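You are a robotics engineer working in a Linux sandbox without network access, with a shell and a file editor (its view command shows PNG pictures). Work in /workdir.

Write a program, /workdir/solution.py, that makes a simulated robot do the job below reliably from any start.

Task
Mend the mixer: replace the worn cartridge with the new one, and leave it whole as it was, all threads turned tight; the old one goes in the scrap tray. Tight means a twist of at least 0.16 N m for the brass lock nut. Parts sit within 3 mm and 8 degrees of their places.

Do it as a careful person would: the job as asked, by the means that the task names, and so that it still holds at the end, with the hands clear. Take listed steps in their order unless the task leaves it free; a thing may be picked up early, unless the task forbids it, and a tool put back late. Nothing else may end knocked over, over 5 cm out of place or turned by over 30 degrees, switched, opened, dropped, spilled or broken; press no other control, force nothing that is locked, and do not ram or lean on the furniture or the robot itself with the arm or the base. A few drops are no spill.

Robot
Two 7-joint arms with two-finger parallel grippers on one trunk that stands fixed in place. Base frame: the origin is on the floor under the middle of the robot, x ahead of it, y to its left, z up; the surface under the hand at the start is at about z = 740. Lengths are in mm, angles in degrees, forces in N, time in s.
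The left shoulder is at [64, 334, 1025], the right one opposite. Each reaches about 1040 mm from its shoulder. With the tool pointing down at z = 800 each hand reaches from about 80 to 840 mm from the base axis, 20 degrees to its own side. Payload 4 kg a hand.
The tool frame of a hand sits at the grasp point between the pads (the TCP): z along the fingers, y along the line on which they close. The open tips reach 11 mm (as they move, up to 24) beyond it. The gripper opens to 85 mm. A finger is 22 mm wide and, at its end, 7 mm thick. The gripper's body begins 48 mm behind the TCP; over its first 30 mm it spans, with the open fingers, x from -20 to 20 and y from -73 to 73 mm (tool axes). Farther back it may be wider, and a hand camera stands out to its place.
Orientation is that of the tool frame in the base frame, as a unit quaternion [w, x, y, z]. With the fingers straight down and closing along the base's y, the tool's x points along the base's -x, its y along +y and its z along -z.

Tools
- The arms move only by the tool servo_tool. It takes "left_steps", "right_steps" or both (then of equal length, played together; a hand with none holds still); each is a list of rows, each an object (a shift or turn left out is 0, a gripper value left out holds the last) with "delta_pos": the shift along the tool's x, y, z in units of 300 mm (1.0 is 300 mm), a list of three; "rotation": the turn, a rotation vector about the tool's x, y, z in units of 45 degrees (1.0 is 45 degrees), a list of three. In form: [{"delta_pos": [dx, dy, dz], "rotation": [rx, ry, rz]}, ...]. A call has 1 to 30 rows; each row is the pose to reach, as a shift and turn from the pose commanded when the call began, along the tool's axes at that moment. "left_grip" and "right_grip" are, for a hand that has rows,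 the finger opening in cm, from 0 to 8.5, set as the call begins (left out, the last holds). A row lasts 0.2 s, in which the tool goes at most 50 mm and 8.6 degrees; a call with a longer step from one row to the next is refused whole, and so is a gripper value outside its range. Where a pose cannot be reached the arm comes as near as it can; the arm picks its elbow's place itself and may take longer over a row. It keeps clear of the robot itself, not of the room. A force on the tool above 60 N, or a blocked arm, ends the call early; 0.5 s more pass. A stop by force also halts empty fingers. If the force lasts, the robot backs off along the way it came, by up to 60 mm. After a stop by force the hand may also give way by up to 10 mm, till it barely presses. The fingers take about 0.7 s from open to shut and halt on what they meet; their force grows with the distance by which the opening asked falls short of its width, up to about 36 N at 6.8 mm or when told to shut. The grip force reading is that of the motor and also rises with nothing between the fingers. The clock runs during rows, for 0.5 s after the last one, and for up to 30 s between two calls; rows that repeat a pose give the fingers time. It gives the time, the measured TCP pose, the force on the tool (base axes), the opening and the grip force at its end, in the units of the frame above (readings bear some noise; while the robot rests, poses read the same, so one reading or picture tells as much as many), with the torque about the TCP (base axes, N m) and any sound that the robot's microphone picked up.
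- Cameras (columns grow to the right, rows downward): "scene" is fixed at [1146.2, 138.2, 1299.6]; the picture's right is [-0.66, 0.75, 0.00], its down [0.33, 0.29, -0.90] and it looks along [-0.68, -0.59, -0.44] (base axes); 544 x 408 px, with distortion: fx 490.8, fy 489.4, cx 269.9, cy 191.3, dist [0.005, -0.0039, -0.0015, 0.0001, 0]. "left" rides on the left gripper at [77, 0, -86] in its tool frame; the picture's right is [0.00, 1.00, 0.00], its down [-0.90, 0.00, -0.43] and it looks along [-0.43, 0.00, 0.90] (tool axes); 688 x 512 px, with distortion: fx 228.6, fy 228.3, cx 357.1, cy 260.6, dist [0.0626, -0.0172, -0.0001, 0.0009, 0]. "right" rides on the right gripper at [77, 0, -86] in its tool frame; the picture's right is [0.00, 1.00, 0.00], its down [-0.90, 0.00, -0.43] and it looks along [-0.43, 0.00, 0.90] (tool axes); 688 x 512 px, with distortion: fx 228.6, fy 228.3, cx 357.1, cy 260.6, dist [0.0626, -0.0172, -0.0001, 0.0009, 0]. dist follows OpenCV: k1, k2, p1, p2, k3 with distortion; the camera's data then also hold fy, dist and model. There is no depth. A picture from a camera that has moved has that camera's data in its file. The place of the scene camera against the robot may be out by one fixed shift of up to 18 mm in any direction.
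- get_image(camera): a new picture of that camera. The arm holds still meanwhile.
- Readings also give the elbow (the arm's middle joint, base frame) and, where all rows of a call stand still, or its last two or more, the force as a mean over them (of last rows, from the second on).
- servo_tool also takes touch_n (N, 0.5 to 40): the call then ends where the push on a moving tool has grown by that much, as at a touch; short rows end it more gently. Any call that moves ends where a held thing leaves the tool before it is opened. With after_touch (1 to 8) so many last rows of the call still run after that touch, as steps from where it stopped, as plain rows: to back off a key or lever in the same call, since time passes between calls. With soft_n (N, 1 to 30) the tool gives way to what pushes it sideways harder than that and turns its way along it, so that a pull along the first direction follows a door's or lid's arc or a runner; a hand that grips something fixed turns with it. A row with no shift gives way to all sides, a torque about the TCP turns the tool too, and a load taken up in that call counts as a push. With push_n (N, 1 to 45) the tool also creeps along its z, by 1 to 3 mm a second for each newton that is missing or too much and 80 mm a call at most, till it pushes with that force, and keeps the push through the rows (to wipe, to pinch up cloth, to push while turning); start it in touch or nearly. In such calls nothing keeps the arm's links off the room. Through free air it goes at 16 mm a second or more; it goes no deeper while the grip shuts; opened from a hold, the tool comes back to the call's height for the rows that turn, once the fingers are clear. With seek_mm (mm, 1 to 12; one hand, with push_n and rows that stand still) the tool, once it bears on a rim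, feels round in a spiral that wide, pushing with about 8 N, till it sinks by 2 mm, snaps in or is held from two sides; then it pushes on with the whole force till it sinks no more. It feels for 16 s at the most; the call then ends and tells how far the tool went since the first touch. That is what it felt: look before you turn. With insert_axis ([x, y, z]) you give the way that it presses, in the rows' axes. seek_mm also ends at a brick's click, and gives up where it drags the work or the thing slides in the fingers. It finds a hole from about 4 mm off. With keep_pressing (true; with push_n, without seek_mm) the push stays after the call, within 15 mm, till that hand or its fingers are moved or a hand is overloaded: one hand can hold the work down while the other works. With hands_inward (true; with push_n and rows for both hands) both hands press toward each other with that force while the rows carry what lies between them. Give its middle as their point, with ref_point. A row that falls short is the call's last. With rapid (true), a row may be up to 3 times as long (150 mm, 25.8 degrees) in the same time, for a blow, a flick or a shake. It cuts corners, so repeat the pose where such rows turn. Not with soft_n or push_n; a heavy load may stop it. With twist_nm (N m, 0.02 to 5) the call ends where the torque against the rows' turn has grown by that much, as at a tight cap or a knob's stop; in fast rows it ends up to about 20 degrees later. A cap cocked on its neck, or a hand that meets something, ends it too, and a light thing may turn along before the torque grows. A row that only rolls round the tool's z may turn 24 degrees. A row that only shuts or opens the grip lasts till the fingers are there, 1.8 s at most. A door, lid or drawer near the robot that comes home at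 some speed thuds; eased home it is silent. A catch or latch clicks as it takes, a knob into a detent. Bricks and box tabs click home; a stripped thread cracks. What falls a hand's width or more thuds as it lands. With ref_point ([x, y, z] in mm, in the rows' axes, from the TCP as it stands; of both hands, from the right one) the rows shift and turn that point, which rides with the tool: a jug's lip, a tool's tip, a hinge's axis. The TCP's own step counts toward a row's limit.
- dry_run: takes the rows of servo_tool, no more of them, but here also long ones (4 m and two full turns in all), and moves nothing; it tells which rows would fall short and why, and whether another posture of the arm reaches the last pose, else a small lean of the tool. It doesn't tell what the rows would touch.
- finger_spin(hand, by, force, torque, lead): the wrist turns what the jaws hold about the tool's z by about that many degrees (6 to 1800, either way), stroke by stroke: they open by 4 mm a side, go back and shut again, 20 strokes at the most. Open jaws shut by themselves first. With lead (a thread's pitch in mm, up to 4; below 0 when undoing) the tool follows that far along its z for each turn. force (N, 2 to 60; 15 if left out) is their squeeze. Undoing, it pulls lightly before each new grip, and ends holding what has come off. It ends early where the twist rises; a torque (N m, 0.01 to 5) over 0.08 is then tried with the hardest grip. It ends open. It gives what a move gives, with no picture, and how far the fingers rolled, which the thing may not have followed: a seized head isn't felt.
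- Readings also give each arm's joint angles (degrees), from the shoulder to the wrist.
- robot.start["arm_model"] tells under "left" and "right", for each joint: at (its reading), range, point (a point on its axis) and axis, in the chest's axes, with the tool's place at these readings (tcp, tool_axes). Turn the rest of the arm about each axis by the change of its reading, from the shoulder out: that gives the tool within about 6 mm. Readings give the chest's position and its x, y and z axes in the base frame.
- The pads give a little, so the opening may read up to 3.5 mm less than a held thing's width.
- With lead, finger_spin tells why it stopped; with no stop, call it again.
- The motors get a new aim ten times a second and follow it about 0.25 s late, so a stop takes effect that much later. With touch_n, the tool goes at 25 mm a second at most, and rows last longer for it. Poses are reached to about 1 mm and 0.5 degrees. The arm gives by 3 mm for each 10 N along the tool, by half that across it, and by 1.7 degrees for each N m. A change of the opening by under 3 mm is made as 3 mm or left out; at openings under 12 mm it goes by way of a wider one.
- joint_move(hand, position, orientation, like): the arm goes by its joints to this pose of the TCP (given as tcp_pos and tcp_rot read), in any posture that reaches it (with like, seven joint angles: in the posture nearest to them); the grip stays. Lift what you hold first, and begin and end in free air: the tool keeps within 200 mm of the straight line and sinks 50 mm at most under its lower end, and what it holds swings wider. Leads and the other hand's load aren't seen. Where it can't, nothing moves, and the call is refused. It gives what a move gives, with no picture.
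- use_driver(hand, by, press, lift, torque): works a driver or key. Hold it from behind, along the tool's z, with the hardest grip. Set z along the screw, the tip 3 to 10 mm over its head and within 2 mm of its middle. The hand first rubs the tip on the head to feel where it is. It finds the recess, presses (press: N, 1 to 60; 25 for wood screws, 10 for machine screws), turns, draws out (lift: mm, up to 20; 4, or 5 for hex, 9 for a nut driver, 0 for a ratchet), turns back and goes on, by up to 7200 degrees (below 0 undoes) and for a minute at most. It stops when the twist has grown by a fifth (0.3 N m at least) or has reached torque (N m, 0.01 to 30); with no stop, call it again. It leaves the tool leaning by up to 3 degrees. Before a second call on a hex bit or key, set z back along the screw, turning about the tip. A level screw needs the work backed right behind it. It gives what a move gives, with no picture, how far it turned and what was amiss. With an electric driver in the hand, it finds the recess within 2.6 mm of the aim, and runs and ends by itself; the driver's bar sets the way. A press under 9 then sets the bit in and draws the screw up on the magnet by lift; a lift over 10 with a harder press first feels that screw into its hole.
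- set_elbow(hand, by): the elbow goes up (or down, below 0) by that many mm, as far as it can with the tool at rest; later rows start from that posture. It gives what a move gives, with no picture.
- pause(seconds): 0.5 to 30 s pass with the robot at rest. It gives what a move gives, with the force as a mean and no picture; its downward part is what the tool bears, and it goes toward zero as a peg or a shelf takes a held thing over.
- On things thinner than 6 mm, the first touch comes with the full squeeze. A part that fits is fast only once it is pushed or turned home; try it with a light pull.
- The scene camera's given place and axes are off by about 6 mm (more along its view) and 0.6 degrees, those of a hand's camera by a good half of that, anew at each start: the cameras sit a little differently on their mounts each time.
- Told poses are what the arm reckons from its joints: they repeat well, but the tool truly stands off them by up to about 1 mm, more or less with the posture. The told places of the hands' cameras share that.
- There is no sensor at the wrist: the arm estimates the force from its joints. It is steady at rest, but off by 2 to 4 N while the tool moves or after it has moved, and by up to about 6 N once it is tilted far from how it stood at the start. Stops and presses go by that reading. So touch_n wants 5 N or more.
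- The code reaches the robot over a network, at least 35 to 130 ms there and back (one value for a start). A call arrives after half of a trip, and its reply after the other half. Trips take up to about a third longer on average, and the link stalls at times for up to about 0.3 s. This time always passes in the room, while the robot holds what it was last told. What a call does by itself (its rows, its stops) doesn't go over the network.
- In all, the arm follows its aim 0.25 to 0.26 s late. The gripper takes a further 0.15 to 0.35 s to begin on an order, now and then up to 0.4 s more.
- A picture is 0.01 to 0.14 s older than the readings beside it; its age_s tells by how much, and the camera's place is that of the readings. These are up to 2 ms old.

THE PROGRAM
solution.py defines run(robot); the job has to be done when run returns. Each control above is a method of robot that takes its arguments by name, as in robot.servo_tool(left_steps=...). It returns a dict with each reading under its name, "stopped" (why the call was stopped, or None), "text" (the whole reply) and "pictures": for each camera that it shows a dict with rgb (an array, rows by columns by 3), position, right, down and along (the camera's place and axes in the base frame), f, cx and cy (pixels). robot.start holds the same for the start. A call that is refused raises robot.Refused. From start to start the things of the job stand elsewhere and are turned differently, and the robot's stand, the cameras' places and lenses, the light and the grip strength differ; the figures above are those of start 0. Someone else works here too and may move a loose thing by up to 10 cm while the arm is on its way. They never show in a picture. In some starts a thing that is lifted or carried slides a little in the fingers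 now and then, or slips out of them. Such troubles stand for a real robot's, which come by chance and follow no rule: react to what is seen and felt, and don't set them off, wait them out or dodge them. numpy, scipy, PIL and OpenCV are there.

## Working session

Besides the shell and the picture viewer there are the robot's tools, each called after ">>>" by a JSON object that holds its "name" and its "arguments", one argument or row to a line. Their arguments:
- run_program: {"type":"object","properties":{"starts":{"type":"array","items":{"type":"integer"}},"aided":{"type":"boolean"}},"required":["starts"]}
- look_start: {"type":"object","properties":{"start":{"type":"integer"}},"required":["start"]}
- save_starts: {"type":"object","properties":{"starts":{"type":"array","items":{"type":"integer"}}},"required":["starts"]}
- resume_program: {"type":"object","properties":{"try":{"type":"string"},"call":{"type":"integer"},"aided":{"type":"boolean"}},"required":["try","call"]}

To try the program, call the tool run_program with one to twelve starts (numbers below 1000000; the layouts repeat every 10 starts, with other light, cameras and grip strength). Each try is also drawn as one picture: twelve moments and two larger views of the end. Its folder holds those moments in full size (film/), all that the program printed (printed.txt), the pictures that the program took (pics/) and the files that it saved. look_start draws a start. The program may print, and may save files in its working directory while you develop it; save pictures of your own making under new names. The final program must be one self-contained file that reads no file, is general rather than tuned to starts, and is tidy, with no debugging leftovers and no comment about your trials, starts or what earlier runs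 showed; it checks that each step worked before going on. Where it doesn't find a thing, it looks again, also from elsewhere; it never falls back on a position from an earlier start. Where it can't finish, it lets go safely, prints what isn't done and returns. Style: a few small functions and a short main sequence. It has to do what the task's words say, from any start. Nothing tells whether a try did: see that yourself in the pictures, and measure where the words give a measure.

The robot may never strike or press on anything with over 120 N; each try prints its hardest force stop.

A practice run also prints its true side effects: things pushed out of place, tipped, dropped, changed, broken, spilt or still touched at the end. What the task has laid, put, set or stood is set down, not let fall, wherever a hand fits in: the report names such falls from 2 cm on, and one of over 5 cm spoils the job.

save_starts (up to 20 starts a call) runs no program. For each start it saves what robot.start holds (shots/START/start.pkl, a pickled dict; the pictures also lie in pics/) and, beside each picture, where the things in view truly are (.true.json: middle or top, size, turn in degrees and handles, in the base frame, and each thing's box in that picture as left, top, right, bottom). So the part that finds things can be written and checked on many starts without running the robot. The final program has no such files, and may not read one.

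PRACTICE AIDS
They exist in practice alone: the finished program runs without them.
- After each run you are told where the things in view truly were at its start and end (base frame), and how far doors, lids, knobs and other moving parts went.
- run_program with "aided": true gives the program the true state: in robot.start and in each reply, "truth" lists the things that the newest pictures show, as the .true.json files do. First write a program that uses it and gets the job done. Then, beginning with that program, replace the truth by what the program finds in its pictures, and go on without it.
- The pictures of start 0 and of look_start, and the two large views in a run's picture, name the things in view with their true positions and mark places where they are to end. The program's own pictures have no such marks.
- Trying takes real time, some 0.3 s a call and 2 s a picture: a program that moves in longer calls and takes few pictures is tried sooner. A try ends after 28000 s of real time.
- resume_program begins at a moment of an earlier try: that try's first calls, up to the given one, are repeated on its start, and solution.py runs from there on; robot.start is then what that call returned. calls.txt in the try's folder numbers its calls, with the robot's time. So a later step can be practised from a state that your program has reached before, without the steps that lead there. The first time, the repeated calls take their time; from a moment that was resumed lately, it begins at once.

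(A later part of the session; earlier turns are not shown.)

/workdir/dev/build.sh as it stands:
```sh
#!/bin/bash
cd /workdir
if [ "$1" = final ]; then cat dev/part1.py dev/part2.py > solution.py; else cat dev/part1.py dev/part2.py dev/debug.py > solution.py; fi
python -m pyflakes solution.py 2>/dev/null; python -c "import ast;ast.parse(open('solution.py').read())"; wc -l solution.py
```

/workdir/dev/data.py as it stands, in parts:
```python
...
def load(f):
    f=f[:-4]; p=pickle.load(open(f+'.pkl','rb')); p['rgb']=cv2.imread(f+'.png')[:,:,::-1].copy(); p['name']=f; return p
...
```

```bash
cd /workdir; sed -n 1,330p dev/part2.py
```

```text
# ---------------------------------------------------------------- Moving

def pointing_down(yaw, tilt=0):
    """The orientation of a hand; a tilt leans it about the line on which it closes, and raises its camera."""
    return Rotation.from_euler('ZY', [yaw, 180 + tilt], degrees=True)


def upright_hand(opening):
    """Cylinders [x, y, bottom, radius] about the TCP that cover a hand."""
    return np.array([(-77, 0, 60, 32), (0, 0, 48, 45)] + [
        (0, side * y, bottom, radius) for side in (1, -1)
        for y, bottom, radius in ((opening / 2 + 2, -TIPS, 11), (opening / 2 + 12, 0, 14), (53, 25, 22))])


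LEANING_HAND = np.array([(-115, 0, 35, 35), (110, 0, 55, 45), (160, 0, 90, 48), (220, 0, 130, 55)] + [
    cylinder for side in (1, -1)
    for cylinder in ((0, 32 * side, 0, 27), (40 * side, 0, 0, 22), (45, 45 * side, 40, 30), (-35, 45 * side, 55, 30))])


class Arm:
    """One arm, with its fingers pointing down."""

    def __init__(self, robot, hand):
        self.robot, self.hand, self.side = robot, hand, 1 if hand == 'left' else -1
        self.shoulder = np.add(robot.start['chest position'], robot.start['arm_model'][hand]['point'][1])
        self.mount, self.view, self.held, self.told = np.zeros(6), None, None, ''
        self.read(robot.start)
        self.settle()

    def read(self, reply):
        self.place = np.array(reply[self.hand + '_tcp_pos'])
        self.turn = Rotation.from_quat(np.roll(reply[self.hand + '_tcp_rot'], -1))
        self.yaw = heading(self.turn.apply([-1, 0, 0]))
        self.opening, self.wrist = reply[self.hand + '_opening'], reply[self.hand + '_joint angles'][6]
        self.told += reply['text']
        return reply

    def settle(self, share=1.0):
        """Draws the commanded pose, which is only reckoned, toward the measured one."""
        if share == 1:
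            self.aim, self.aim_turn = self.place, self.turn
        self.aim = self.aim + share * (self.place - self.aim)
        self.aim_turn = self.aim_turn * Rotation.from_rotvec(share * (self.aim_turn.inv() * self.turn).as_rotvec())
        back = self.aim_turn.apply([-1, 0, 0])
        self.aim_yaw, self.aim_tilt = heading(back), -np.degrees(np.arcsin(back[2]))

    def azimuth(self, xy):
        return heading(xy[:2] - self.shoulder[:2])

    def twist(self, yaw, xy):
        return (yaw - self.azimuth(xy)) % 360

    def allows(self, yaw, xy):
        return TWIST[0] <= self.twist(yaw, xy) <= TWIST[1]

    def span(self, z):
        """How far from its shoulder the arm reaches at a height."""
        return np.sqrt(REACH ** 2 - (z + WRIST - self.shoulder[2]) ** 2)

    def reaches(self, xy, z):
        return 280 < apart(xy, self.shoulder) <= self.span(z)

    def within(self, xy, z):
        """The nearest place that the arm reaches at a height."""
        return self.shoulder[:2] + unit(self.azimuth(xy)) * min(apart(xy, self.shoulder), self.span(z))

    def servo(self, rows, grip=None, **options):
        """Runs rows and tells why they were stopped, if they were."""
        options[self.hand + '_steps'] = rows
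        if grip is not None:
            options[self.hand + '_grip'] = min(grip, 85) / 10
        stopped = self.read(self.robot.servo_tool(**options))['stopped']
        if stopped:
            self.settle()
        if self.held and (abs(self.opening - self.held.width) > 4 or 'left the tool' in (stopped or '')):
            self.settle()
            part, self.held = self.held, None
            raise Mishap(f'the {part.name} is not in the fingers')
        return stopped

    def turn_to(self, yaw, xy):
        """The turn to a yaw, the way round that the wrist allows."""
        short = wrap(yaw - self.aim_yaw)
        swing = wrap(self.azimuth(xy) - self.azimuth(self.aim))
        rough = self.twist(yaw, xy) - (180 - self.side * self.wrist) + swing
        return short if abs(short) < 3 and abs(swing) < 10 else rough + wrap(short - rough)

    def move(self, xy=None, z=None, yaw=None, grip=None, step=35, touch=None, tilt=0):
        """Goes straight to a pose, by one step in each row; tells whether a touch ended the way."""
        goal = np.r_[self.aim[:2] if xy is None else xy[:2], self.aim[2] if z is None else z]
        yaw = self.aim_yaw if yaw is None else yaw
        for _ in range(8):
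            turn, way = self.turn_to(yaw, goal), np.linalg.norm(goal - self.aim)
            angle = np.hypot(turn, tilt - self.aim_tilt)
            if way < 0.5 and angle < 0.5 and grip is None:
                return False
            count = int(np.ceil(max(way / step, angle / 8, 1)))
            path = np.linspace([*self.aim, self.aim_yaw, self.aim_tilt], [*goal, self.aim_yaw + turn, tilt], count + 1)[1:]
            path, back = path[:21 if abs(turn) > 170 else 29], self.aim_turn.inv()
            rows = [{'delta_pos': (back.apply(row[:3] - self.aim) / 300).tolist(),
                     'rotation': ((back * pointing_down(*row[3:])).as_rotvec(degrees=True) / 45).tolist()} for row in path]
            stopped = self.servo(rows + rows[-1:], grip, **({'touch_n': touch} if touch else {}))
            if stopped and 'left the tool' in stopped:
                continue
            if stopped and touch:
                return True
            missed = np.linalg.norm(self.place - path[-1, :3])
            self.aim, self.aim_turn = path[-1, :3], pointing_down(*path[-1, 3:])
            self.settle(1 if stopped or missed > 2.5 else 0.3)
            if stopped or missed > 6:
                break
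            if len(path) == count:
                return False
        raise Mishap(f'the {self.hand} hand did not get where it was sent')

    def roll(self, angle, rise=0.0, **options):
        """Turns the hand about its own axis; tells whether that was stopped."""
        shares = np.linspace(0, 1, int(abs(angle) / 24) + 2)[1:]
        stopped = self.servo([{'delta_pos': [0, 0, -rise * share / 300], 'rotation': [0, 0, -angle * share / 45]}
                              for share in shares], **options)
        if not stopped:
            self.aim, self.aim_yaw = self.aim + [0, 0, rise], self.aim_yaw + angle
            self.aim_turn = self.aim_turn * Rotation.from_euler('z', -angle, degrees=True)
        return bool(stopped)

    def feel(self, z):
        """Goes down until it touches; tells how far above the expected height that was."""
        return self.place[2] - z if self.move(z=z - 12, step=4, touch=6.5) else -np.inf

    def insert(self, z):
        """Lowers the held part to a height, feeling for the way in if it meets a rim; tells whether it got there."""
        if self.feel(z) > 3.5:
            self.servo([{}] * 5, push_n=10, seek_mm=5)
            self.settle()
        return -6 < self.place[2] - z <= 3.5

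    def press(self, force):
        self.servo([{}] * 10, push_n=force)
        self.servo([{'delta_pos': [0, 0, -45 / 300]}] * 2)
        self.settle()

    def grasp(self, part):
        self.held = part
        self.servo([{}], grip=0)

    def release(self, opening):
        self.held = None
        self.servo([{}], grip=opening)

    def look(self):
        self.view = View(self.robot.get_image(camera=self.hand)['pictures'][self.hand], self.mount)
        return self.view

    def rest(self, by_joints=False):
        """Goes out of the other arm's way; by its joints, it also takes a posture far from their ends."""
        place, yaw = self.shoulder + [280, 120 * self.side, 85], 100 * self.side
        if not by_joints:
            return self.move(place, place[2], yaw, grip=85)
        posture = [-self.side * self.azimuth(place), 0, 0, 95, 0, 85, self.side * (180 - self.twist(yaw, place))]
        with suppress(self.robot.Refused):
            self.read(self.robot.joint_move(hand=self.hand, position=place.tolist(), like=posture,
                                            orientation=np.roll(pointing_down(yaw).as_quat(), 1).tolist()))
        self.settle()

    def can_lean(self, pose):
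        """Whether the wrist stays in easy reach while the hand leans at a pose."""
        return all(330 < apart(pose[:2] + WRIST * np.sin(np.radians(tilt)) * unit(pose[3]), self.shoulder) < REACH - 20
                   for tilt in (0, *LEANS))


# ---------------------------------------------------------------- The work place

class Bench:
    """Knows where the tap, the board and the loose things are, and takes the hands to them."""

    def __init__(self, robot):
        self.robot, self.arms = robot, [Arm(robot, 'left'), Arm(robot, 'right')]
        self.arm = self.main = self.arms[0]
        self.floor, self.board = BOARD, None
        self.places, self.forms = {}, {}           # where each loose thing is, and whether it stands or has fallen
        self.tap, self.offset = None, np.zeros(2)  # the offset leads from the foot plate's middle to the axis
        self.variations = cycle([0, 20, -20])      # from try to try, the tap is viewed from other sides
        self.thread = THREAD                       # how far the lock nut is screwed on
        self.lever_set = self.held_turn = 0        # the lever's yaw against the tap; a held part's against the hand

    def other(self, arm):
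        return self.arms[arm is self.arms[0]]

    def switch(self, arm):
        if arm is not self.arm:
            self.rise()
            self.arm.rest()
        self.arm = arm

    def rise(self):
        z = max(self.floor + TRAVEL, self.arm.aim[2])
        self.arm.move(self.arm.within(self.arm.aim, z), z)

    def travel(self, xy, z, yaw, grip=None):
        """Takes the hand to a pose, over the top of everything unless it is nearly there."""
        arm, high = self.arm, max(z, self.floor + TRAVEL)
        if apart(xy, arm.aim) > 15 or abs(wrap(yaw - arm.aim_yaw)) > 20:
            self.rise()
            arm.move(arm.within(xy, high), high, yaw, grip)
            grip = None
        arm.move(arm.within(xy, z), z, yaw, grip)

    def survey(self):
        """Finds the tap, the board, the tray and the new cartridge, and chooses the arm that works on the tap."""
        for arm in self.arms:
            arm.rest(by_joints=True)
        views = [View(picture) for picture in self.robot.start['pictures'].values()]
        for x, y in [(450, 250), (450, -250), (550, 0), (400, 550), (400, -550), (None, None)]:
            self.tap, score = max((view.search(PLATE, [550, 0, self.floor], 650) for view in views), key=lambda a: a[1])
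            if score > 0.7 and self.overlook():
                break
            if x is None:
                raise Stuck('the tap was not found')
            self.switch(self.arms[y < 0])
            self.arm.move(np.array([x, y]), self.floor + 330, 180)
            views = [self.arm.look()]
        for thing in (TRAY, NEW):
            if thing.name not in self.places:
                self.locate(thing, self.arm)
        self.main = min(self.arms, key=lambda arm: (
            not arm.reaches(self.tap, self.floor + TRAVEL - 10),
            sum(not arm.reaches(pose, self.floor + 136) for pose in self.places.values()), apart(self.tap, arm.shoulder)))

    def overlook(self):
        """Looks at the whole board from high over the supposed tap; tells whether the tap is there."""
        self.switch(min(self.arms, key=lambda arm: apart(self.tap, arm.shoulder)))
        yaw = min(self.tap[3] + 90, self.tap[3] - 90, key=lambda a: abs(self.arm.twist(a, self.tap) - 180))
        for ahead in (60, 20):
            self.travel(self.tap[:2] + ahead * unit(yaw), self.floor + 290, yaw)
            view = self.arm.look()
            lever, score = view.search(LEVER, self.tap[:3] + [0, 0, LEVER.seat], 100)
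            plate, plate_score = view.search(PLATE, [*lever[:2], self.floor], 8)
            if min(score, plate_score) > 0.7:
                self.tap = np.r_[lever[:2], self.floor, lever[3] + wrap(2 * (plate[3] - lever[3])) / 2]
                self.board = view.blue_patch(self.tap)
                for thing in (TRAY, NEW):
                    self.spot(view, thing, self.tap, 520)
                return True
        return False

    def ground(self, points):
        """The height of what lies under points: the board, the tap's foot plate or the tray's bottom."""
        tray = self.places.get(TRAY.name)
        in_tray = tray is not None and inside(points, (tray, (105, 105), tray[3])) > 0
        return self.floor + PLATE.height * (inside(points, (self.tap, (190, 130), self.tap[3])) > 0) + 4 * in_tray

    def stance(self):
        """The yaw at which the hand works on the tap."""
        return self.tap[3] + (0 if self.main.allows(self.tap[3], self.tap) else 180)

    def calibrate(self):
        """Feels the tap's height, and finds how the camera sits on its mount from views of the lever's dot."""
        self.switch(self.main)
        arm = self.main
        self.travel(self.tap, self.floor + TRAVEL, self.stance())
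        arm.move(self.see_lever(), grip=0)
        error = arm.feel(self.floor + LEVER.seat + LEVER.height + TIPS)
        if not np.isfinite(error):
            raise Stuck('the top of the tap was not felt')
        self.floor += error
        for pose in (self.tap, *self.places.values()):
            pose[2] = self.floor
        arm.move(z=self.floor + TRAVEL - 20)
        views, dots, inward = [], [], arm.azimuth(self.tap) + 180 + next(self.variations)
        for twist, side, shift in ((70, 0, 0), (250, 0, 0), (250, 70, 50), (160, -70, 50), (70, 70, 50)):
            arm.move(self.tap[:2] + shift * unit(inward + side), self.floor + TRAVEL - 20, inward + 180 + twist, grip=85)
            dot = self.see_lever(DOT)[:3] + [0, 0, LEVER.height]
            views.append(arm.view)
            dots.append(arm.view.pixels(dot))

        def misses(guess):
            dot = np.r_[guess[6:], self.floor + LEVER.seat + LEVER.height]
            off = [view.remount(guess[:6]).pixels(dot) - seen for view, seen in zip(views, dots)]
            return np.r_[np.ravel(off) / 0.5, guess[:6] / [3, 3, 6, 0.35, 0.35, 0.35]]
        best = least_squares(misses, np.r_[arm.mount, self.tap[:2]])
        if np.abs(best.fun).max() > 5:
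            raise Mishap('the views of the tap do not agree')
        arm.mount, self.tap[:2] = best.x[:6], best.x[6:]

    def see_lever(self, edges=LEVER.edges):
        """The pose of the lever on the tap; the hand steps aside if a glare hides the lever's dot."""
        arm = self.arm
        for aside in (0, 25, 25):
            arm.move(arm.aim[:2] - aside * unit(arm.azimuth(arm.aim)))
            pose, score = arm.look().search(LEVER, self.tap[:3] + [0, 0, LEVER.seat], 30)
            if score > 0.72:
                return arm.view.fit(edges, pose, [1.5, 1.5, 0, 3])
        raise Mishap('the lever is not seen on the tap')

    def view_tap(self, grip=None):
        """Looks at the tap from over its axis, and follows its foot plate if that has moved."""
        for _ in range(5):
            self.travel(self.tap, self.floor + TRAVEL, self.stance(), grip)
            view = self.arm.look()
            offset = np.r_[self.offset @ [unit(self.tap[3]), unit(self.tap[3] + 90)], 0, 0]
            found = view.search(PLATE, self.tap, 150)[0]
            found[3] = self.tap[3] + wrap(2 * (found[3] - self.tap[3])) / 2
            plates = np.array([view.fit(PLATE.edges, self.tap - offset, [1.5, 1.5, 0, 1.5]),
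                               view.fit(PLATE.edges, found, [4, 4, 0, 2])])
            plate = plates[np.argmax(view.contrast(PLATE.edges, plates, 1) * [1.1, 1])]
            before, self.tap = self.tap, plate + offset
            if apart(before, self.tap) < 3 and abs(before[3] - plate[3]) < 4:
                return view
        raise Stuck('the tap is not seen clearly')

    def true_up(self, pose):
        """Takes the middle of a part on the tap as the tap's axis from now on."""
        self.offset = self.offset + np.array([unit(self.tap[3]), unit(self.tap[3] + 90)]) @ (pose[:2] - self.tap[:2])
        self.tap[:2] = pose[:2]

    def seat(self, part):
        """The height of a part's foot on the tap."""
        return self.floor + part.seat + (PITCH * (THREAD - self.thread) / 360 if part is NUT else 0)

    def on_tap(self, view, part):
        """Whether a part is seen in its place on the tap, and the lever also turned as it was."""
        if part is LEVER:
            pose = self.see_lever()
            return apart(pose, self.tap) < 5 and abs(wrap(pose[3] - self.tap[3] - self.lever_set)) < 4
        pose = np.r_[self.tap[:2], self.floor + part.seat, self.arm.yaw]
        return view.match(part.rings[:1], pose[None])[0] > (0.35 if part is RING else 0.65)

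    def spot(self, view, thing, centre, radius, shunned=()):
```

```bash
cd /workdir; sed -n 330,800p dev/part2.py; cat dev/debug.py dev/inject.py
```

```text
    def spot(self, view, thing, centre, radius, shunned=()):
        """Searches a view for a thing on the board, notes where and how it seems to lie, and returns its score."""
        others = [discs(other, self.places[other.name]) for other in PARTS
                  if other.name in self.places and other is not thing and thing is not TRAY]
        taken = np.vstack([self.tap[:2], *[other[:, :2] for other in others], *[place[:2] for place in shunned]])
        tap = placed(SIGHT_BLOCKS, self.tap[None])[0]

        def allowed(poses):
            poses[:, 2] = self.floor if thing is TRAY else self.ground(poses)
            away = np.linalg.norm(poses[:, None, :2] - taken, axis=2).min(axis=1) > 25
            poses = poses[away & (inside(poses, self.board) > (5 if form.fallen else -25))]
            return poses[view.sees_past(tap, 25, poses[:, :3] + [0, 0, form.height])]
        self.places.pop(thing.name, None)
        best = found = 0
        for form in [thing, *[form for form in FALLEN if form.name == thing.name]]:
            pose, score = view.search(form, [*centre[:2], self.floor], radius, allowed)
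            pose, score = view.fit(form.edges, pose, [2, 2, 0, 3 * bool(form.marks)]), score - 0.06 * form.fallen
            merit = score + view.contrast(form.edges, pose[None], 1)[0]
            if score > 0.6 and merit > best:
                self.places[thing.name], self.forms[thing.name], best, found = pose, form, merit, score
        return found

    def obstacles(self, but):
        """Cylinders that cover the tap, the other loose things, and whatever may stand behind the board."""
        others = [discs(thing, self.places[thing.name]) for thing in (*PARTS, TRAY)
                  if thing.name in self.places and thing.name != but.name]
        (centre, size, _), across = self.board, unit(self.tap[3] + 90)
        behind = centre + across * np.sign(across @ centre) * (min(size) / 2 + 50 + 5000)
        return np.vstack([discs(PLATE, self.tap), *others, [*behind, 5000, self.floor + TRAVEL]])

    def room(self, part, pose, hand=None):
        """The least gap between the other things and a hand at a pose, opened for a part."""
        hand, things = upright_hand(part.width + 20) if hand is None else hand, self.obstacles(but=part)
        places = placed(hand, np.array([pose]))[0]
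        return gaps(np.c_[places[:, :2], hand[:, 3]], things)[places[:, 2:] < things[:, 3] + 8].min(initial=20)

    def clear_yaw(self, part, pose):
        """The yaw that leaves the hand most room when it holds a part at a pose."""
        arm = self.arm

        def worth(yaw):
            askew = abs(wrap(2 * (yaw - self.tap[3]))) / 2
            return self.room(part, [*pose[:2], pose[2] + part.hold, yaw]) - askew / 15 - abs(arm.turn_to(yaw, pose)) / 100
        play = np.arange(-30, 31, 15) * (part is LEVER)
        yaws = pose[3] + np.r_[play, play + 180] if part.marks else self.tap[3] + np.arange(0, 360, 15)
        return max((yaw for yaw in yaws if arm.allows(yaw, pose)), key=worth)

    def free_spot(self, part, yaw, shared=False, shunned=()):
        """A pose on the board near the tap with room for a part and the hand; if shared, for either hand."""
        steps = np.arange(-450, 451, 10)
        spots = self.tap[:2] + np.array(np.meshgrid(steps, steps)).reshape(2, -1).T
        ours = discs(part, np.array([0, 0, 0, yaw])) + np.c_[spots, 0 * spots][:, None]
        things = np.vstack([self.obstacles(but=part), *[discs(part, pose) for pose in shunned]])
        lack = (np.where(things[:, 3] > self.floor + 60, 75, 30) - gaps(ours, things)).max(axis=(1, 2)).clip(0)
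        ours_reaches, other_reaches = (np.array([arm.reaches(spot, self.floor + TRAVEL) for spot in spots])
                                       for arm in (self.arm, self.other(self.arm)))
        fits = ((inside(ours, self.board) - ours[..., 2]).min(axis=1) > 12) & (lack < 20) & ours_reaches & (other_reaches | (not shared))
        if not fits.any():
            raise Stuck(f'there is no room for the {part.name}')
        cost = np.linalg.norm(spots - self.tap[:2], axis=1) + 15 * lack + 60 * other_reaches
        return np.r_[spots[fits][cost[fits].argmin()], self.floor, yaw]

    def tipping_spot(self):
        """A pose on the board, sideways to the arm, at which the hand has room to lean forward and back."""
        arm, part = self.arm, self.arm.held
        poses = (np.r_[arm.shoulder[:2] + far * unit(azimuth), self.floor, azimuth + arm.side * twist]
                 for twist in (90, 110, 130, 270, 250, 230) for far in range(340, 670, 15) for azimuth in range(-90, 91, 2))
        poses = [pose for pose in poses if inside(pose, self.board) > 35 and arm.can_lean(pose)]
        rooms = [min(self.room(part, pose, LEANING_HAND), inside(pose, self.board) - 35) for pose in poses]
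        if max(rooms, default=-np.inf) < -10:
            raise Stuck(f'there is no room to stand the {part.name} up')
        return poses[np.argmax(rooms)]

    def hover(self, thing, pose, arm, turn):
        """Takes a hand over a thing's supposed place: the given hand if it reaches, else the other."""
        held = self.arm.held
        z = pose[2] + thing.height + (held.hold + 28 if held else 45)
        arm = arm if arm.reaches(pose, z) else self.other(arm)
        if not arm.reaches(pose, z):
            return False
        self.use(arm)
        part = held or self.forms.get(thing.name, thing)
        part = WORN if part is TRAY else part
        yaw = arm.azimuth(pose) + np.clip(arm.twist(self.clear_yaw(part, pose) + turn, pose), *TWIST)
        if self.room(part, [*pose[:2], z, yaw]) < 0:
            z = self.floor + TRAVEL
        self.travel(pose, z, yaw, None if held else part.width + 22)
        return True

    def inspect(self, thing, arm, shunned):
        """Whether a thing is where it is supposed to be, or near there, seen from right above and from several sides."""
        turns, guess = [0, 120, 240], self.places[thing.name]
        for _ in range(5):
            if not turns or not self.hover(thing, guess, arm, turns[0]):
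                break
            score = self.spot(self.arm.look(), thing, guess, 150, shunned)
            if score and apart(self.places[thing.name], guess) > 12:
                guess = self.places[thing.name]
            elif score > 0.72:
                return True
            else:
                turns.pop(0)
        shunned.append(guess)
        return False

    def locate(self, thing, arm):
        """Finds a thing on the board and makes sure of it from close by; ends with a hand over it."""
        centre, size, yaw = self.board
        stations = [centre + share * max(size) * unit(yaw + 90 * (size[1] > size[0])) for share in (0, -0.3, 0.3)]
        for turn in (90, 0, 180):
            shunned = []
            for station in stations:
                if thing.name in self.places and self.inspect(thing, arm, shunned):
                    return self.places[thing.name]
                if not self.arm.held and not self.arm.reaches(station, self.floor + TRAVEL):
                    self.switch(min(self.arms, key=lambda one: apart(one.shoulder, station)))
                yaw = self.tap[3] + (turn if self.arm.allows(self.tap[3] + turn, station) else 90)
                self.travel(station, self.floor + TRAVEL + 20, yaw)
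                self.spot(self.arm.look(), thing, station, 450, shunned)
        raise Stuck(f'the {thing.name} was not found on the board within reach')

    def pick(self, part, arm):
        """Picks a part off the board; one that has fallen over is first stood up."""
        for _ in range(6):
            pose, form = self.locate(part, arm), self.forms[part.name]
            self.travel(pose, self.arm.aim[2], self.clear_yaw(form, pose))
            if self.arm.move(z=pose[2] + form.hold, step=5, touch=10):
                raise Mishap(f'the fingers met something on their way to the {part.name}')
            self.arm.grasp(form)
            self.arm.move(z=self.arm.aim[2] + 30, step=10)
            self.held_turn = wrap(pose[3] - self.arm.yaw)
            del self.places[part.name]
            if not form.fallen:
                return
            self.tip_over(backward=part.height > part.width and abs(self.held_turn) > 90)
        raise Stuck(f'the {part.name} could not be stood up')

    def tip_over(self, backward):
        """Gives the held part a quarter turn, which raises its end away from the camera unless it is backward."""
        arm, form, pose = self.arm, self.arm.held, self.tipping_spot()
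        first, last = LEANS[::-1] if backward else LEANS
        self.travel(pose, self.floor + form.hold + 30, pose[3])
        arm.feel(self.floor + form.hold)
        self.places[form.name] = pose
        arm.release(form.width + 10)
        arm.move(z=self.floor + form.hold, tilt=first)
        arm.grasp(form)
        arm.move(z=self.floor + 70, tilt=first)
        arm.move(tilt=last)
        arm.move(z=self.floor + 15, step=4, touch=6.5, tilt=last)
        arm.release(form.width + 20)
        arm.move(z=self.floor + 140, tilt=last)

    def set_down(self, pose, yaw):
        """Stands the held part at a pose, and lets go only once it is borne; tells whether it was."""
        arm, part = self.arm, self.arm.held
        self.travel(pose, pose[2] + part.hold + 30, yaw)
        if abs(arm.feel(pose[2] + part.hold)) > 18:
            return False
        self.places[part.name] = pose
        arm.release(part.width + 20)
        arm.move(z=pose[2] + part.height + 45, step=25)
        return True

    def park(self, shared=False):
        """Sets the held part down on a free spot of the board."""
        part, shunned = self.arm.held, []
        for _ in range(3):
            pose = self.free_spot(part, self.tap[3], shared, shunned)
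            yaw = self.tap[3] - self.held_turn if part is LEVER else self.clear_yaw(part, pose)
            if self.set_down(pose, yaw):
                return self.locate(part, self.arm)
            shunned.append(pose)
        raise Stuck(f'the {part.name} could not be set down')

    def use(self, arm):
        """Changes to an arm; a held part is passed on by way of the board."""
        part = self.arm.held
        if part and arm is not self.arm:
            self.park(shared=True)
            self.pick(part, arm)
        self.switch(arm)


# ---------------------------------------------------------------- The steps of the job

def turn_nut(bench, angle):
    """Turns the lock nut by one stroke, with a new grip; tells whether a rising twist stopped that."""
    arm = bench.arm
    arm.release(NUT.width + 10)
    arm.move(bench.tap)
    arm.roll(TWIST[angle < 0] - arm.twist(arm.aim_yaw, arm.aim))
    arm.grasp(NUT)
    bench.thread = max(bench.thread - angle, 0)
    return arm.roll(angle, PITCH * angle / 360, twist_nm=0.5)


def unscrew(bench):
    """Undoes the lock nut until it follows a light pull."""
    arm = bench.arm
    for _ in range(12):
        if bench.thread > 0:
            turn_nut(bench, min(bench.thread + 60, STROKE))
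        elif arm.move(z=arm.aim[2] + 10, step=2, touch=8):
            turn_nut(bench, -100)  # a nut that has caught on its thread's start only turns inward
        else:
            return
    raise Stuck('the lock nut does not come off')


def screw_home(bench):
    """Runs the lock nut down in long strokes, then tightens it by feel."""
    arm = bench.arm
    while bench.thread < THREAD - STROKE:
        if turn_nut(bench, -STROKE):
            unscrew(bench)
            raise Mishap('the lock nut did not take its thread')
    arm.held, bench.thread = None, THREAD
    for _ in range(4):
        reply = arm.read(bench.robot.finger_spin(hand=arm.hand, by=900, lead=PITCH, force=20, torque=TIGHT))
        arm.settle()
        if 'torque asked' in (reply['stopped'] or '') and reply.get('fingers rolled', 0) < 20:
            return
    raise Stuck('the lock nut does not get tight')


def press_shroud(bench):
    """Presses on the shroud's top with the fingertips until it snaps in."""
    arm, top = bench.arm, bench.floor + SHROUD.seat + SHROUD.height + TIPS
    for force in (32, 38, 44):
        if 'snap' in arm.told:
            return
        arm.move(bench.tap, top + 30, step=20)
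        arm.move(grip=28)
        arm.move(z=top + 8)
        if abs(arm.feel(top)) > 5:
            raise Mishap('the shroud is not felt in its place')
        arm.press(force)
    if 'snap' not in arm.told:
        raise Stuck('the shroud does not snap in')


def lift_off(bench, part):
    """Takes a part off the tap; tells whether it was there."""
    bench.switch(bench.main)
    arm, view = bench.arm, bench.view_tap(part.width + 20)
    if part is SHROUD and bench.on_tap(view, part):
        bench.true_up(view.fit(part.edges, np.r_[bench.tap[:2], bench.floor + part.seat, arm.yaw], [1.5, 1.5, 0, 0]))
    try:
        if part is LEVER:
            bench.held_turn = bench.see_lever()[3] - arm.yaw
        arm.move(bench.tap, bench.floor + TRAVEL - 20)
        if not arm.move(z=bench.seat(part) + part.hold, step=5, touch=10):
            arm.grasp(part)
    except Mishap:
        arm.release(part.width + 20)
        return False
    if not arm.held:
        raise Mishap(f'the fingers met something on their way to the {part.name}')
    if part is NUT:
        unscrew(bench)
    arm.move(bench.tap, bench.floor + TRAVEL, step=10)
    return True


def take(bench, part):
    """Gets a part into a hand, from the tap or from the board."""
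    if not bench.arm.held and (part.name in bench.places or not lift_off(bench, part)):
        bench.pick(part, bench.main)
    if bench.arm.held.fallen:
        raise Stuck(f'the {part.name} could not be stood up')


def take_off(bench, part):
    take(bench, part)
    bench.park()


def scrap(bench, part):
    take(bench, part)
    for _ in range(3):
        pose = bench.locate(TRAY, bench.arm) + [0, 0, 4, 0]
        if bench.set_down(pose, bench.arm.aim_yaw):
            break
    if bench.arm.held or apart(bench.locate(part, bench.arm), pose) > 30:
        raise Mishap(f'the {part.name} is not in the tray')


def put_on(bench, part):
    """Puts a part in its place on the tap and makes it fast."""
    take(bench, part)
    bench.use(bench.main)
    arm, view = bench.arm, bench.view_tap()
    guess = np.r_[arm.place - [0, 0, part.hold + 2], arm.yaw + (bench.held_turn if part is LEVER else 0)]
    held = view.fit(part.edges, guess, [0, 0, 4, 2 * (part is LEVER)])
    seat = bench.seat(part) + arm.place[2] - held[2]
    arm.move(bench.tap, yaw=arm.yaw + (wrap(bench.tap[3] + bench.lever_set - held[3]) if part is LEVER else 0))
    arm.told = ''
    if not arm.insert(seat):
        if part is NUT:
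            unscrew(bench)
        bench.park()
        raise Mishap(f'the {part.name} did not go to its seat')
    if part is NUT:
        screw_home(bench)
    else:
        arm.release(part.width + 20)
    if part is SHROUD:
        press_shroud(bench)
    arm.move(z=bench.floor + TRAVEL, step=25)
    if not bench.on_tap(bench.view_tap(85), part):
        raise Mishap(f'the {part.name} is not seen to sit as it should')


def prepare(bench, _):
    bench.survey()
    bench.calibrate()
    bench.view_tap()
    lever = bench.see_lever()
    bench.true_up(lever)
    bench.lever_set = lever[3] - bench.tap[3]


def attempt(bench, step, part):
    """Does a step, again after each mishap."""
    for tries_left in range(5, -1, -1):
        try:
            return step(bench, part)
        except Mishap as mishap:
            if not tries_left:
                raise
            print(f'Trying again: {mishap}.')
            if not bench.arm.held:
                bench.arm.release(max(bench.arm.opening, part.width + 20))
            bench.arm.move(z=min(bench.arm.aim[2] + 60, bench.floor + TRAVEL), step=10)


def withdraw(bench):
    """Sets down what is still held and takes the hand away."""
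    if bench.arm.held:
        bench.park()
    bench.switch(bench.other(bench.arm))


def run(robot):
    bench = Bench(robot)
    steps = [(prepare, PLATE), *[(take_off, part) for part in (LEVER, SHROUD, NUT, RING)], (scrap, WORN),
             *[(put_on, part) for part in (NEW, RING, NUT, SHROUD, LEVER)]]
    try:
        while steps:
            attempt(bench, *steps[0])
            steps.pop(0)
        print('The mixer is mended.')
    except (Stuck, robot.Refused) as reason:
        print(f'Stopped: {reason}. Not done:', ', '.join(f'{step.__name__} {part.name}' for step, part in steps))
    try:
        withdraw(bench)
    except (Stuck, robot.Refused) as reason:
        print(f'The hand could not withdraw: {reason}.')


# ================================================================ DEV ONLY
import pickle, time, sys
np.set_printoptions(precision=1, suppress=True, linewidth=170)
TRUTH, COUNT, NOW, LAST, CALLS = {}, [0], [0.], [None], [0]
NAMES = {'lever': 'tap lever', 'shroud': 'chrome shroud', 'lock nut': 'brass lock nut'}

def _note(r):
    for t in r.get('truth') or []:
        if 'centre' in t and 'size' in t:
            old = TRUTH.get(t['name'])
            if old is None or np.abs(np.subtract(old['centre'], t['centre'])).max() > 1.5 or abs(old['tilt'] - t['tilt']) > 1:
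                print('        TRUE', t['name'], t['centre'], 'yaw', t['yaw'], 'tilt', t['tilt'], t['foot_top_z'])
            TRUTH[t['name']] = t

def _true(thing):
    t = TRUTH.get(NAMES.get(thing.name, thing.name))
    if t is None: return None
    c = np.array(t['centre'][:2])
    return np.r_[c + 38 * unit(t['yaw']) if thing is LEVER else c, t['foot_top_z'][0], t['yaw'] + 180, t['tilt']]

class Proxy:
    def __init__(s, robot): s.robot, s.start, s.Refused = robot, robot.start, robot.Refused; LAST[0] = robot.start
    def __getattr__(s, name):
        def call(**kw):
            CALLS[0] += 1; r = getattr(s.robot, name)(**kw)
            hand = kw.get('hand') or kw.get('camera') or ('left' if 'left_steps' in kw else 'right')
            if name != 'get_image': NOW[0] = r['time']; LAST[0] = r
            if name == 'get_image':
                _note(r); r0 = r; COUNT[0] += 1; p = r['pictures'][hand]
                f = sys._getframe(2); tag = f.f_code.co_name + '_' + f.f_back.f_code.co_name
                nm = 'v%03d_%s' % (COUNT[0], tag)
                cv2.imwrite(nm + '.png', p['rgb'][:, :, ::-1])
                h = hand if hand != 'scene' else 'left'; r = LAST[0]
                pickle.dump(dict({k: v for k, v in p.items() if k != 'rgb'}, tcp=np.array(r[h + '_tcp_pos']), q=np.roll(r[h + '_tcp_rot'], -1), hand=hand, opening=r[h + '_opening'], truth=dict(TRUTH)), open(nm + '.pkl', 'wb'))
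                print(f'[{r["time"]:.1f}] look {nm}')
                return r0
            g = lambda k: r[hand + '_' + k]
            yaw = heading(Rotation.from_quat(np.roll(g('tcp_rot'), -1)).apply([-1, 0, 0]))
            tilt = -np.degrees(np.arcsin(Rotation.from_quat(np.roll(g('tcp_rot'), -1)).apply([-1, 0, 0])[2])); tilt = f' tilt {tilt:.0f}' if abs(tilt) > 3 else ''
            extra = [l[:140] for l in r['text'].split('\n') if l and not l.startswith(('stopped', 'left_', 'right_', 'chest', 'time', 'pictures', 'left joints', 'right joints'))]
            opts = {k: v for k, v in kw.items() if 'steps' not in k and k not in ('hand', 'position', 'orientation', 'like')}
            f, st = sys._getframe(1), []
            while f and f.f_code.co_name != 'attempt' and len(st) < 5:
                if f.f_code.co_name not in ('servo', 'move', '_inject'): st.append(f.f_code.co_name)
                f = f.f_back
            print(f"[{r['time']:.1f}] {'<'.join(st[:2])} {hand[0]} {np.array(g('tcp_pos'))} yaw {yaw:.1f}{tilt} F {np.array(g('wrist_force'))} T {g('torque')[2]:.2f} open {g('opening')} J {np.round(g('joint angles')).astype(int)} {opts or ''} {'STOP ' + r['stopped'].replace('stopped in ', '').replace('the force on the tool changed by as much as was asked; the commanded', 'TOUCH|').split('|')[0][:260] if r['stopped'] else ''} {extra or ''}")
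            return r
        return call

def _log(cls, name, fmt):
    old = getattr(cls, name)
    def new(self, *a, **k):
        t = time.process_time(); r = old(self, *a, **k)
        print('      .', name, fmt(self, r, *a, **k), '(%.1fs)' % (time.process_time() - t) if time.process_time() - t > 1 else ''); return r
    setattr(cls, name, new)

def _err(thing, pose):
    t = _true(thing)
    return '' if t is None else f'ERR {pose[:3] - t[:3]} tilt {t[4]}' + (f' yaw {wrap(pose[3] - t[3]):.1f}' if thing is LEVER else '')
def _fit(v, r, edges, pose, spread):
    th = [t for t in (*PARTS, TRAY, PLATE, *FALLEN) if t.edges is edges]
    return f"{th[0].name + _kind(th[0]) if th else 'dot'} {r} from {np.array(pose)} c {v.contrast(edges, r[None], 1)[0]:.2f} " + min([_err(t, r) for t in th] or [''], key=len)
_kind = lambda t: '' if not t.fallen else '-lying' if t.marks else '-upturned'
_log(Bench, 'tipping_spot', lambda b, r: f'{r} r {apart(r, b.arm.shoulder):.0f} tw {b.arm.twist(r[3], r):.0f} room {b.room(b.arm.held, r, LEANING_HAND):.0f}')
_log(Bench, 'spot', lambda b, r, v, t, *a: f'{t.name}{_kind(b.forms[t.name]) if r else ""} {b.places.get(t.name)} {r:.2f} ' + (_err(t, b.places[t.name]) if r else ''))
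_log(View, 'search', lambda v, r, thing, c, rad, *a: f'{thing.name}{_kind(thing)} r{rad} {r[0]} {r[1]:.2f} {_err(thing, r[0])}')
_log(View, 'fit', _fit)
_log(View, 'blue_patch', lambda v, r, *a: r)
_log(Bench, 'calibrate', lambda b, r: f'mount {np.round(b.arm.mount * 10)}/10 tap {b.tap} floor {b.floor:.1f}')
_log(Bench, 'true_up', lambda b, r, p: f'tap {b.tap} offset {b.offset}')
_log(Bench, 'on_tap', lambda b, r, v, part: f'{part.name} {r} {v.match(part.rings[:1], (b.tap + [0, 0, part.seat, 0])[None])[0]:.2f}')
_log(Bench, 'free_spot', lambda b, r, part, *a: f'{part.name} {r}')
_log(Arm, 'feel', lambda a, r, z: f'{r:.1f}')
_attempt, _run, STEP = attempt, run, [0]
RESUME = None
def attempt(bench, step, part):
    STEP[0] += 1
    if RESUME:
        k = int(RESUME[-6:-4])
        if STEP[0] < k: return
        if STEP[0] == k:
            b, arms, which, truth = pickle.load(open('/workdir/runs/' + RESUME, 'rb'))
            vars(bench).update(b); bench.arm, bench.main = [bench.arms[i] for i in which]; TRUTH.update(truth)
            for a, m in zip(bench.arms, arms): a.mount = m
    pickle.dump(({k: v for k, v in vars(bench).items() if k not in ('robot', 'arms', 'arm', 'main', 'forms', 'variations')}, [a.mount for a in bench.arms],
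                 [bench.arms.index(a) for a in (bench.arm, bench.main)], TRUTH), open('state%02d.pkl' % STEP[0], 'wb'))
    print(f'=== [{NOW[0]:.0f}] step {STEP[0]} after call {CALLS[0]}:', step.__name__, part.name); return _attempt(bench, step, part)
def run(robot):
    _note(robot.start); _run(Proxy(robot)); print(' ' * 2600)


_servo, PLAN, RNG = Arm.servo, {}, [None]
def _inject(arm, rows, grip=None, **options):
    way = np.hypot(*rows[-1].get('delta_pos', [0, 0])[:2]) * 300
    if arm.held and not arm.held.fallen and STEP[0] in PLAN and way > 70 and not options and len(rows) > 3:
        share = PLAN.pop(STEP[0])
        k = int(np.clip(round(share * (len(rows) - 1)) - 1, 1, len(rows) - 3))
        _servo(arm, rows[:k])
        turn = Rotation.from_rotvec(np.multiply(rows[k - 1]['rotation'], 45), degrees=True)
        rest = [{'delta_pos': turn.inv().apply(np.subtract(r['delta_pos'], rows[k - 1]['delta_pos'])).tolist(),
                 'rotation': ((turn.inv() * Rotation.from_rotvec(np.multiply(r['rotation'], 45), degrees=True)).as_rotvec(degrees=True) / 45).tolist()} for r in rows[k:k + 4]]
        print('INJECT drop of', arm.held.name, 'at', arm.place)
        return _servo(arm, rest + rest[-1:] * 3, arm.held.width + 9)
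    return _servo(arm, rows, grip, **options)
Arm.servo = _inject
_run2 = run
def run(robot):
    rng = np.random.default_rng(int(robot.start['pictures']['left']['rgb'].sum()))
    for step in (6, 7, rng.choice([4, 9]), rng.choice([3, 10])):
        PLAN[int(step)] = rng.uniform(0.3, 0.9)
    _run2(robot)
```

```bash
cd /workdir; cp dev/part1.py dev/part1_v3.py; cp dev/part2.py dev/part2_v3.py; dev/build.sh final; cat dev/sum.py; cat dev/show.sh
```

```text
964 solution.py
import sys,glob,re
for pat in sys.argv[1:]:
  for f in sorted(glob.glob('/workdir/runs/'+pat+'*/printed.txt')):
    L=open(f).read().split('\n'); print('##',f.split('/')[-2], [l[8:70] for l in L if 'calibrate mount' in l], L[-3][:7] if len(L)>3 else '')
    step=''; feels=[]; ontap=[]
    for i,l in enumerate(L):
        if l.startswith('==='): step=l.split(': ')[1]
        if l.startswith(('Trying','Stopped','The ','Trace')) or 'Error' in l or 'seek_mm' in l or 'left the tool' in l or 'thud' in l or 'crack' in l or ('STOP' in l and 'TOUCH' not in l and 'torque asked' not in l) or 'reach' in l:
            print('   ',step,'|',re.sub(r' J \[[^]]*\]','',l)[:190])
        m=re.match(r' *\. feel (\S+)',l)
        if m: feels.append(m.group(1))
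        m=re.match(r' *\. on_tap (.*) (\S+) (\S+) ',l)
        if m and 'lever' not in l: ontap.append(m.group(1).split()[-1][:4]+m.group(3))
        m=re.match(r' *\. search (.*) r150 \[.*?\] (\S+) ERR',l)
        if m and float(m.group(2))<0.8: print('    low',step,l[:120])
    print('    feel',' '.join(feels),'| on',' '.join(ontap),'| spin',re.findall(r'rolled: (\S+?)\'','\n'.join(L)))
#!/bin/bash
# show.sh run [from-pattern] : compact log
f=$(ls -d /workdir/runs/$1*/printed.txt); sed -n "/${2:-.}/,\$p" $f | sed 's/ J \[[^]]*\]//' | grep -v -E "${3:-travel<|rise<|search tap|fit tap|release<|^$}" | cut -c1-${4:-260}
```

>>> {"name": "run_program", "arguments": {
  "starts": [100,101,102]
}}

```text
start 100: the program ran to its end; ended at 534 s after 218 calls; force stops 0; side effects: none; picture: runs/030_start100/film.png
truly, at the start (base frame, mm): new cartridge middle [477.0, -357.0, 796.0], turned -7.0 degrees; tap lever middle [699.0, -320.0, 913.0], turned -135.0 degrees; chrome shroud middle [672.0, -347.0, 877.0], turned -135.0 degrees; scrap tray top [465.0, -513.0, 755.0], turned 30.0 degrees
truly, at the end (base frame, mm): new cartridge middle [673.0, -348.0, 872.0], turned -7.0 degrees; tap lever middle [700.0, -320.0, 913.0], turned -135.0 degrees; chrome shroud middle [673.0, -347.0, 877.0], turned -135.0 degrees; worn cartridge middle [468.0, -513.0, 800.0], turned -135.0 degrees; scrap tray top [465.0, -514.0, 755.0], turned 30.0 degrees; scrap tray middle [465.0, -514.0, 763.0], turned -150.0 degrees
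The mixer is mended.

start 101: the program ran to its end; ended at 504 s after 223 calls; force stops 0; side effects: none; picture: runs/030_start101/film.png
truly, at the start (base frame, mm): new cartridge middle [399.0, 22.0, 796.0], turned -100.0 degrees; tap lever middle [521.0, 218.0, 913.0], turned -90.0 degrees; chrome shroud middle [521.0, 180.0, 877.0], turned -90.0 degrees; scrap tray top [514.0, -68.0, 755.0], turned -134.0 degrees; scrap tray middle [514.0, -68.0, 763.0], turned 46.0 degrees; mixer tap body middle [521.0, 217.0, 809.0], turned -90.0 degrees; blue work board middle [476.0, 210.0, 745.0], turned -90.0 degrees
truly, at the end (base frame, mm): tap lever middle [522.0, 219.0, 913.0], turned -91.0 degrees; chrome shroud middle [521.0, 180.0, 877.0], turned -90.0 degrees; worn cartridge middle [516.0, -67.0, 800.0], turned -90.0 degrees; mixer tap body middle [521.0, 217.0, 809.0], turned -90.0 degrees
The mixer is mended.

start 102: the program ran to its end; ended at 508 s after 224 calls; force stops 0; side effects: none; picture: runs/030_start102/film.png
truly, at the start (base frame, mm): new cartridge middle [397.0, -87.0, 796.0], turned -63.0 degrees; tap lever middle [521.0, 218.0, 913.0], turned -90.0 degrees; chrome shroud middle [521.0, 180.0, 877.0], turned -90.0 degrees; scrap tray top [496.0, -120.0, 755.0], turned 90.0 degrees; mixer tap body middle [521.0, 217.0, 809.0], turned -90.0 degrees; blue work board middle [476.0, 210.0, 745.0], turned -90.0 degrees; scrap tray middle [496.0, -120.0, 763.0], turned -90.0 degrees
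truly, at the end (base frame, mm): tap lever middle [522.0, 219.0, 913.0], turned -90.0 degrees; chrome shroud middle [521.0, 180.0, 877.0], turned -90.0 degrees; worn cartridge middle [498.0, -117.0, 800.0], turned -75.0 degrees; scrap tray top [496.0, -120.0, 755.0], turned 90.0 degrees
The mixer is mended.
```

```bash
cd /workdir; ls runs | tail -12; wc -l solution.py; ls runs/029_start61 | head -20
```

```text
027_start51
028_start61
028_start63
028_start66
028_start69
029_start61
029_start63
029_start66
029_start69
030_start100
030_start101
030_start102
964 solution.py
calls.txt
film
film.png
pics
printed.txt
solution.py
state01.pkl
state02.pkl
state03.pkl
state04.pkl
state05.pkl
state06.pkl
state07.pkl
v001_overlook_survey.pkl
v001_overlook_survey.png
v002_see_lever_calibrate.pkl
v002_see_lever_calibrate.png
v003_see_lever_calibrate.pkl
v003_see_lever_calibrate.png
v004_see_lever_calibrate.pkl
```

View /workdir/runs/030_start100/film.png

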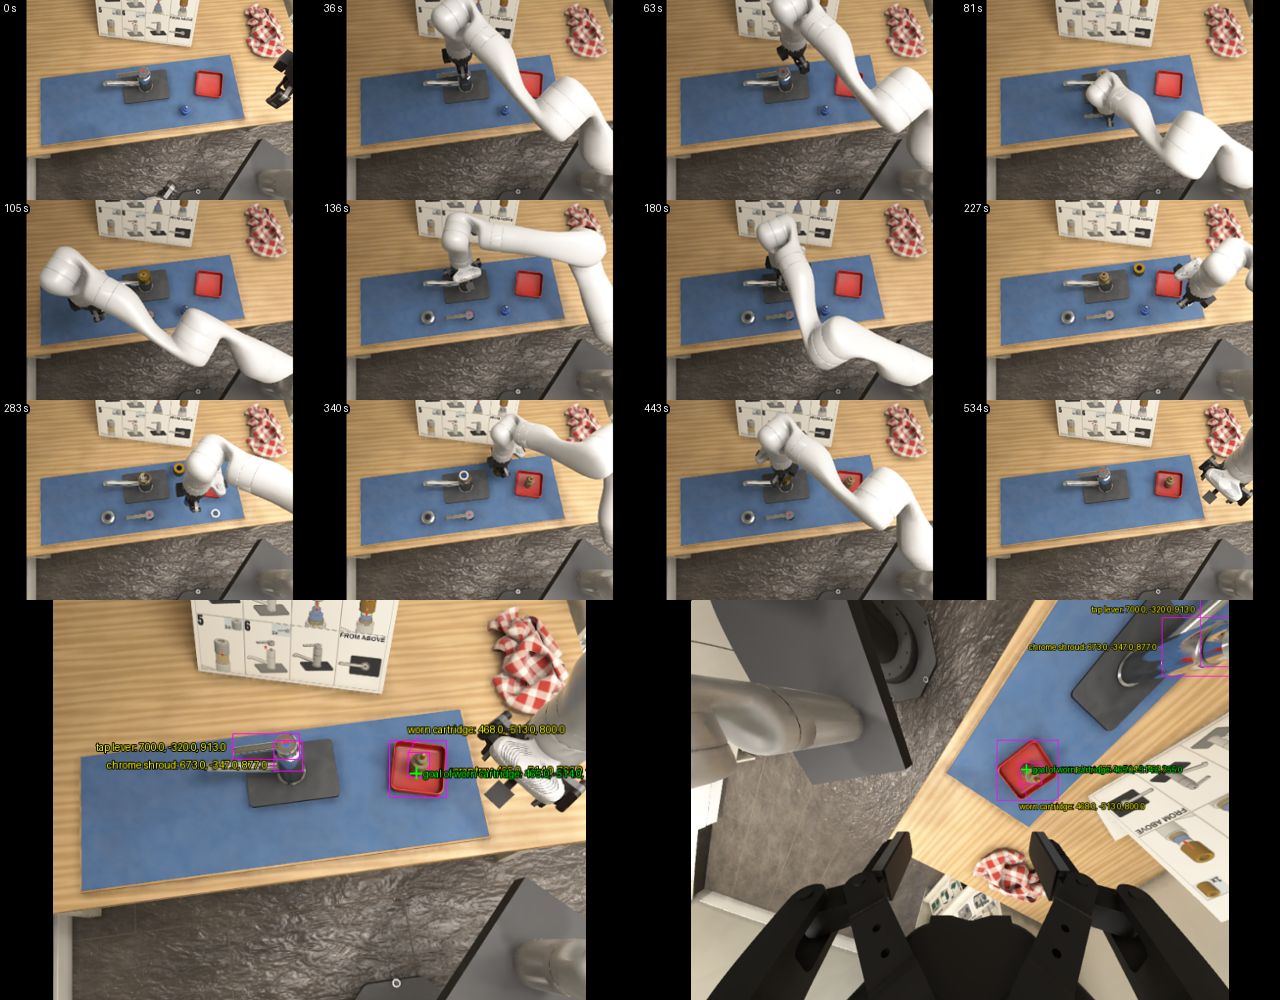

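```bash
cd /workdir; ls shots | head -3; ls shots/0 shots/0/pics 2>/dev/null; python - <<'E'
import json,glob
f=sorted(glob.glob('shots/*/pics/*left*.true.json'))[1]
d=json.load(open(f)); print(f)
print(json.dumps(d)[:3500])
E
ls pics | head -30
```

```text
0
1
10
shots/0:
pics
start.pkl

shots/0/pics:
000_left.json
000_left.png
000_left.true.json
000_right.json
000_right.png
000_right.true.json
000_scene.json
000_scene.png
000_scene.true.json
shots/1/pics/000_left.true.json
{"time_s": 0.0, "things": [{"name": "new cartridge", "centre": [399.0, 22.0, 796.0], "size": [35.0, 35.0, 91.0], "yaw": -100.0, "tilt": 0, "foot_top_z": [751.0, 842.0], "box": [216, 197, 250, 220]}, {"name": "tap lever", "centre": [521.0, 218.0, 913.0], "size": [119.0, 42.0, 25.0], "yaw": -90.0, "tilt": 3, "foot_top_z": [897.0, 928.0], "box": [292, 282, 362, 309]}, {"name": "chrome shroud", "centre": [521.0, 180.0, 877.0], "size": [53.0, 53.0, 48.0], "yaw": -90.0, "tilt": 0, "foot_top_z": [853.0, 901.0], "box": [294, 267, 326, 293]}, {"name": "scrap tray", "top": [514.0, -68.0, 755.0], "size": [102.0, 102.0], "yaw": -134.0}, {"name": "mixer tap body", "centre": [521.0, 217.0, 809.0], "size": [264.0, 130.0, 117.0], "yaw": -90.0, "tilt": 0, "foot_top_z": [751.0, 867.0], "box": [275, 232, 396, 284]}, {"name": "blue work board", "centre": [476.0, 210.0, 745.0], "size": [840.0, 296.0, 11.0], "yaw": -90.0, "tilt": 0, "foot_top_z": [740.0, 751.0], "box": [113, 166, 541, 294]}, {"name": "scrap tray", "centre": [514.0, -68.0, 763.0], "size": [110.0, 110.0, 25.0], "yaw": 46.0, "tilt": 0, "foot_top_z": [751.0, 776.0], "box": [173, 225, 244, 286]}]}
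all_left.png
all_right.png
m.png
m2.png
scenes0.png
scenes1.png
sheet.png
```

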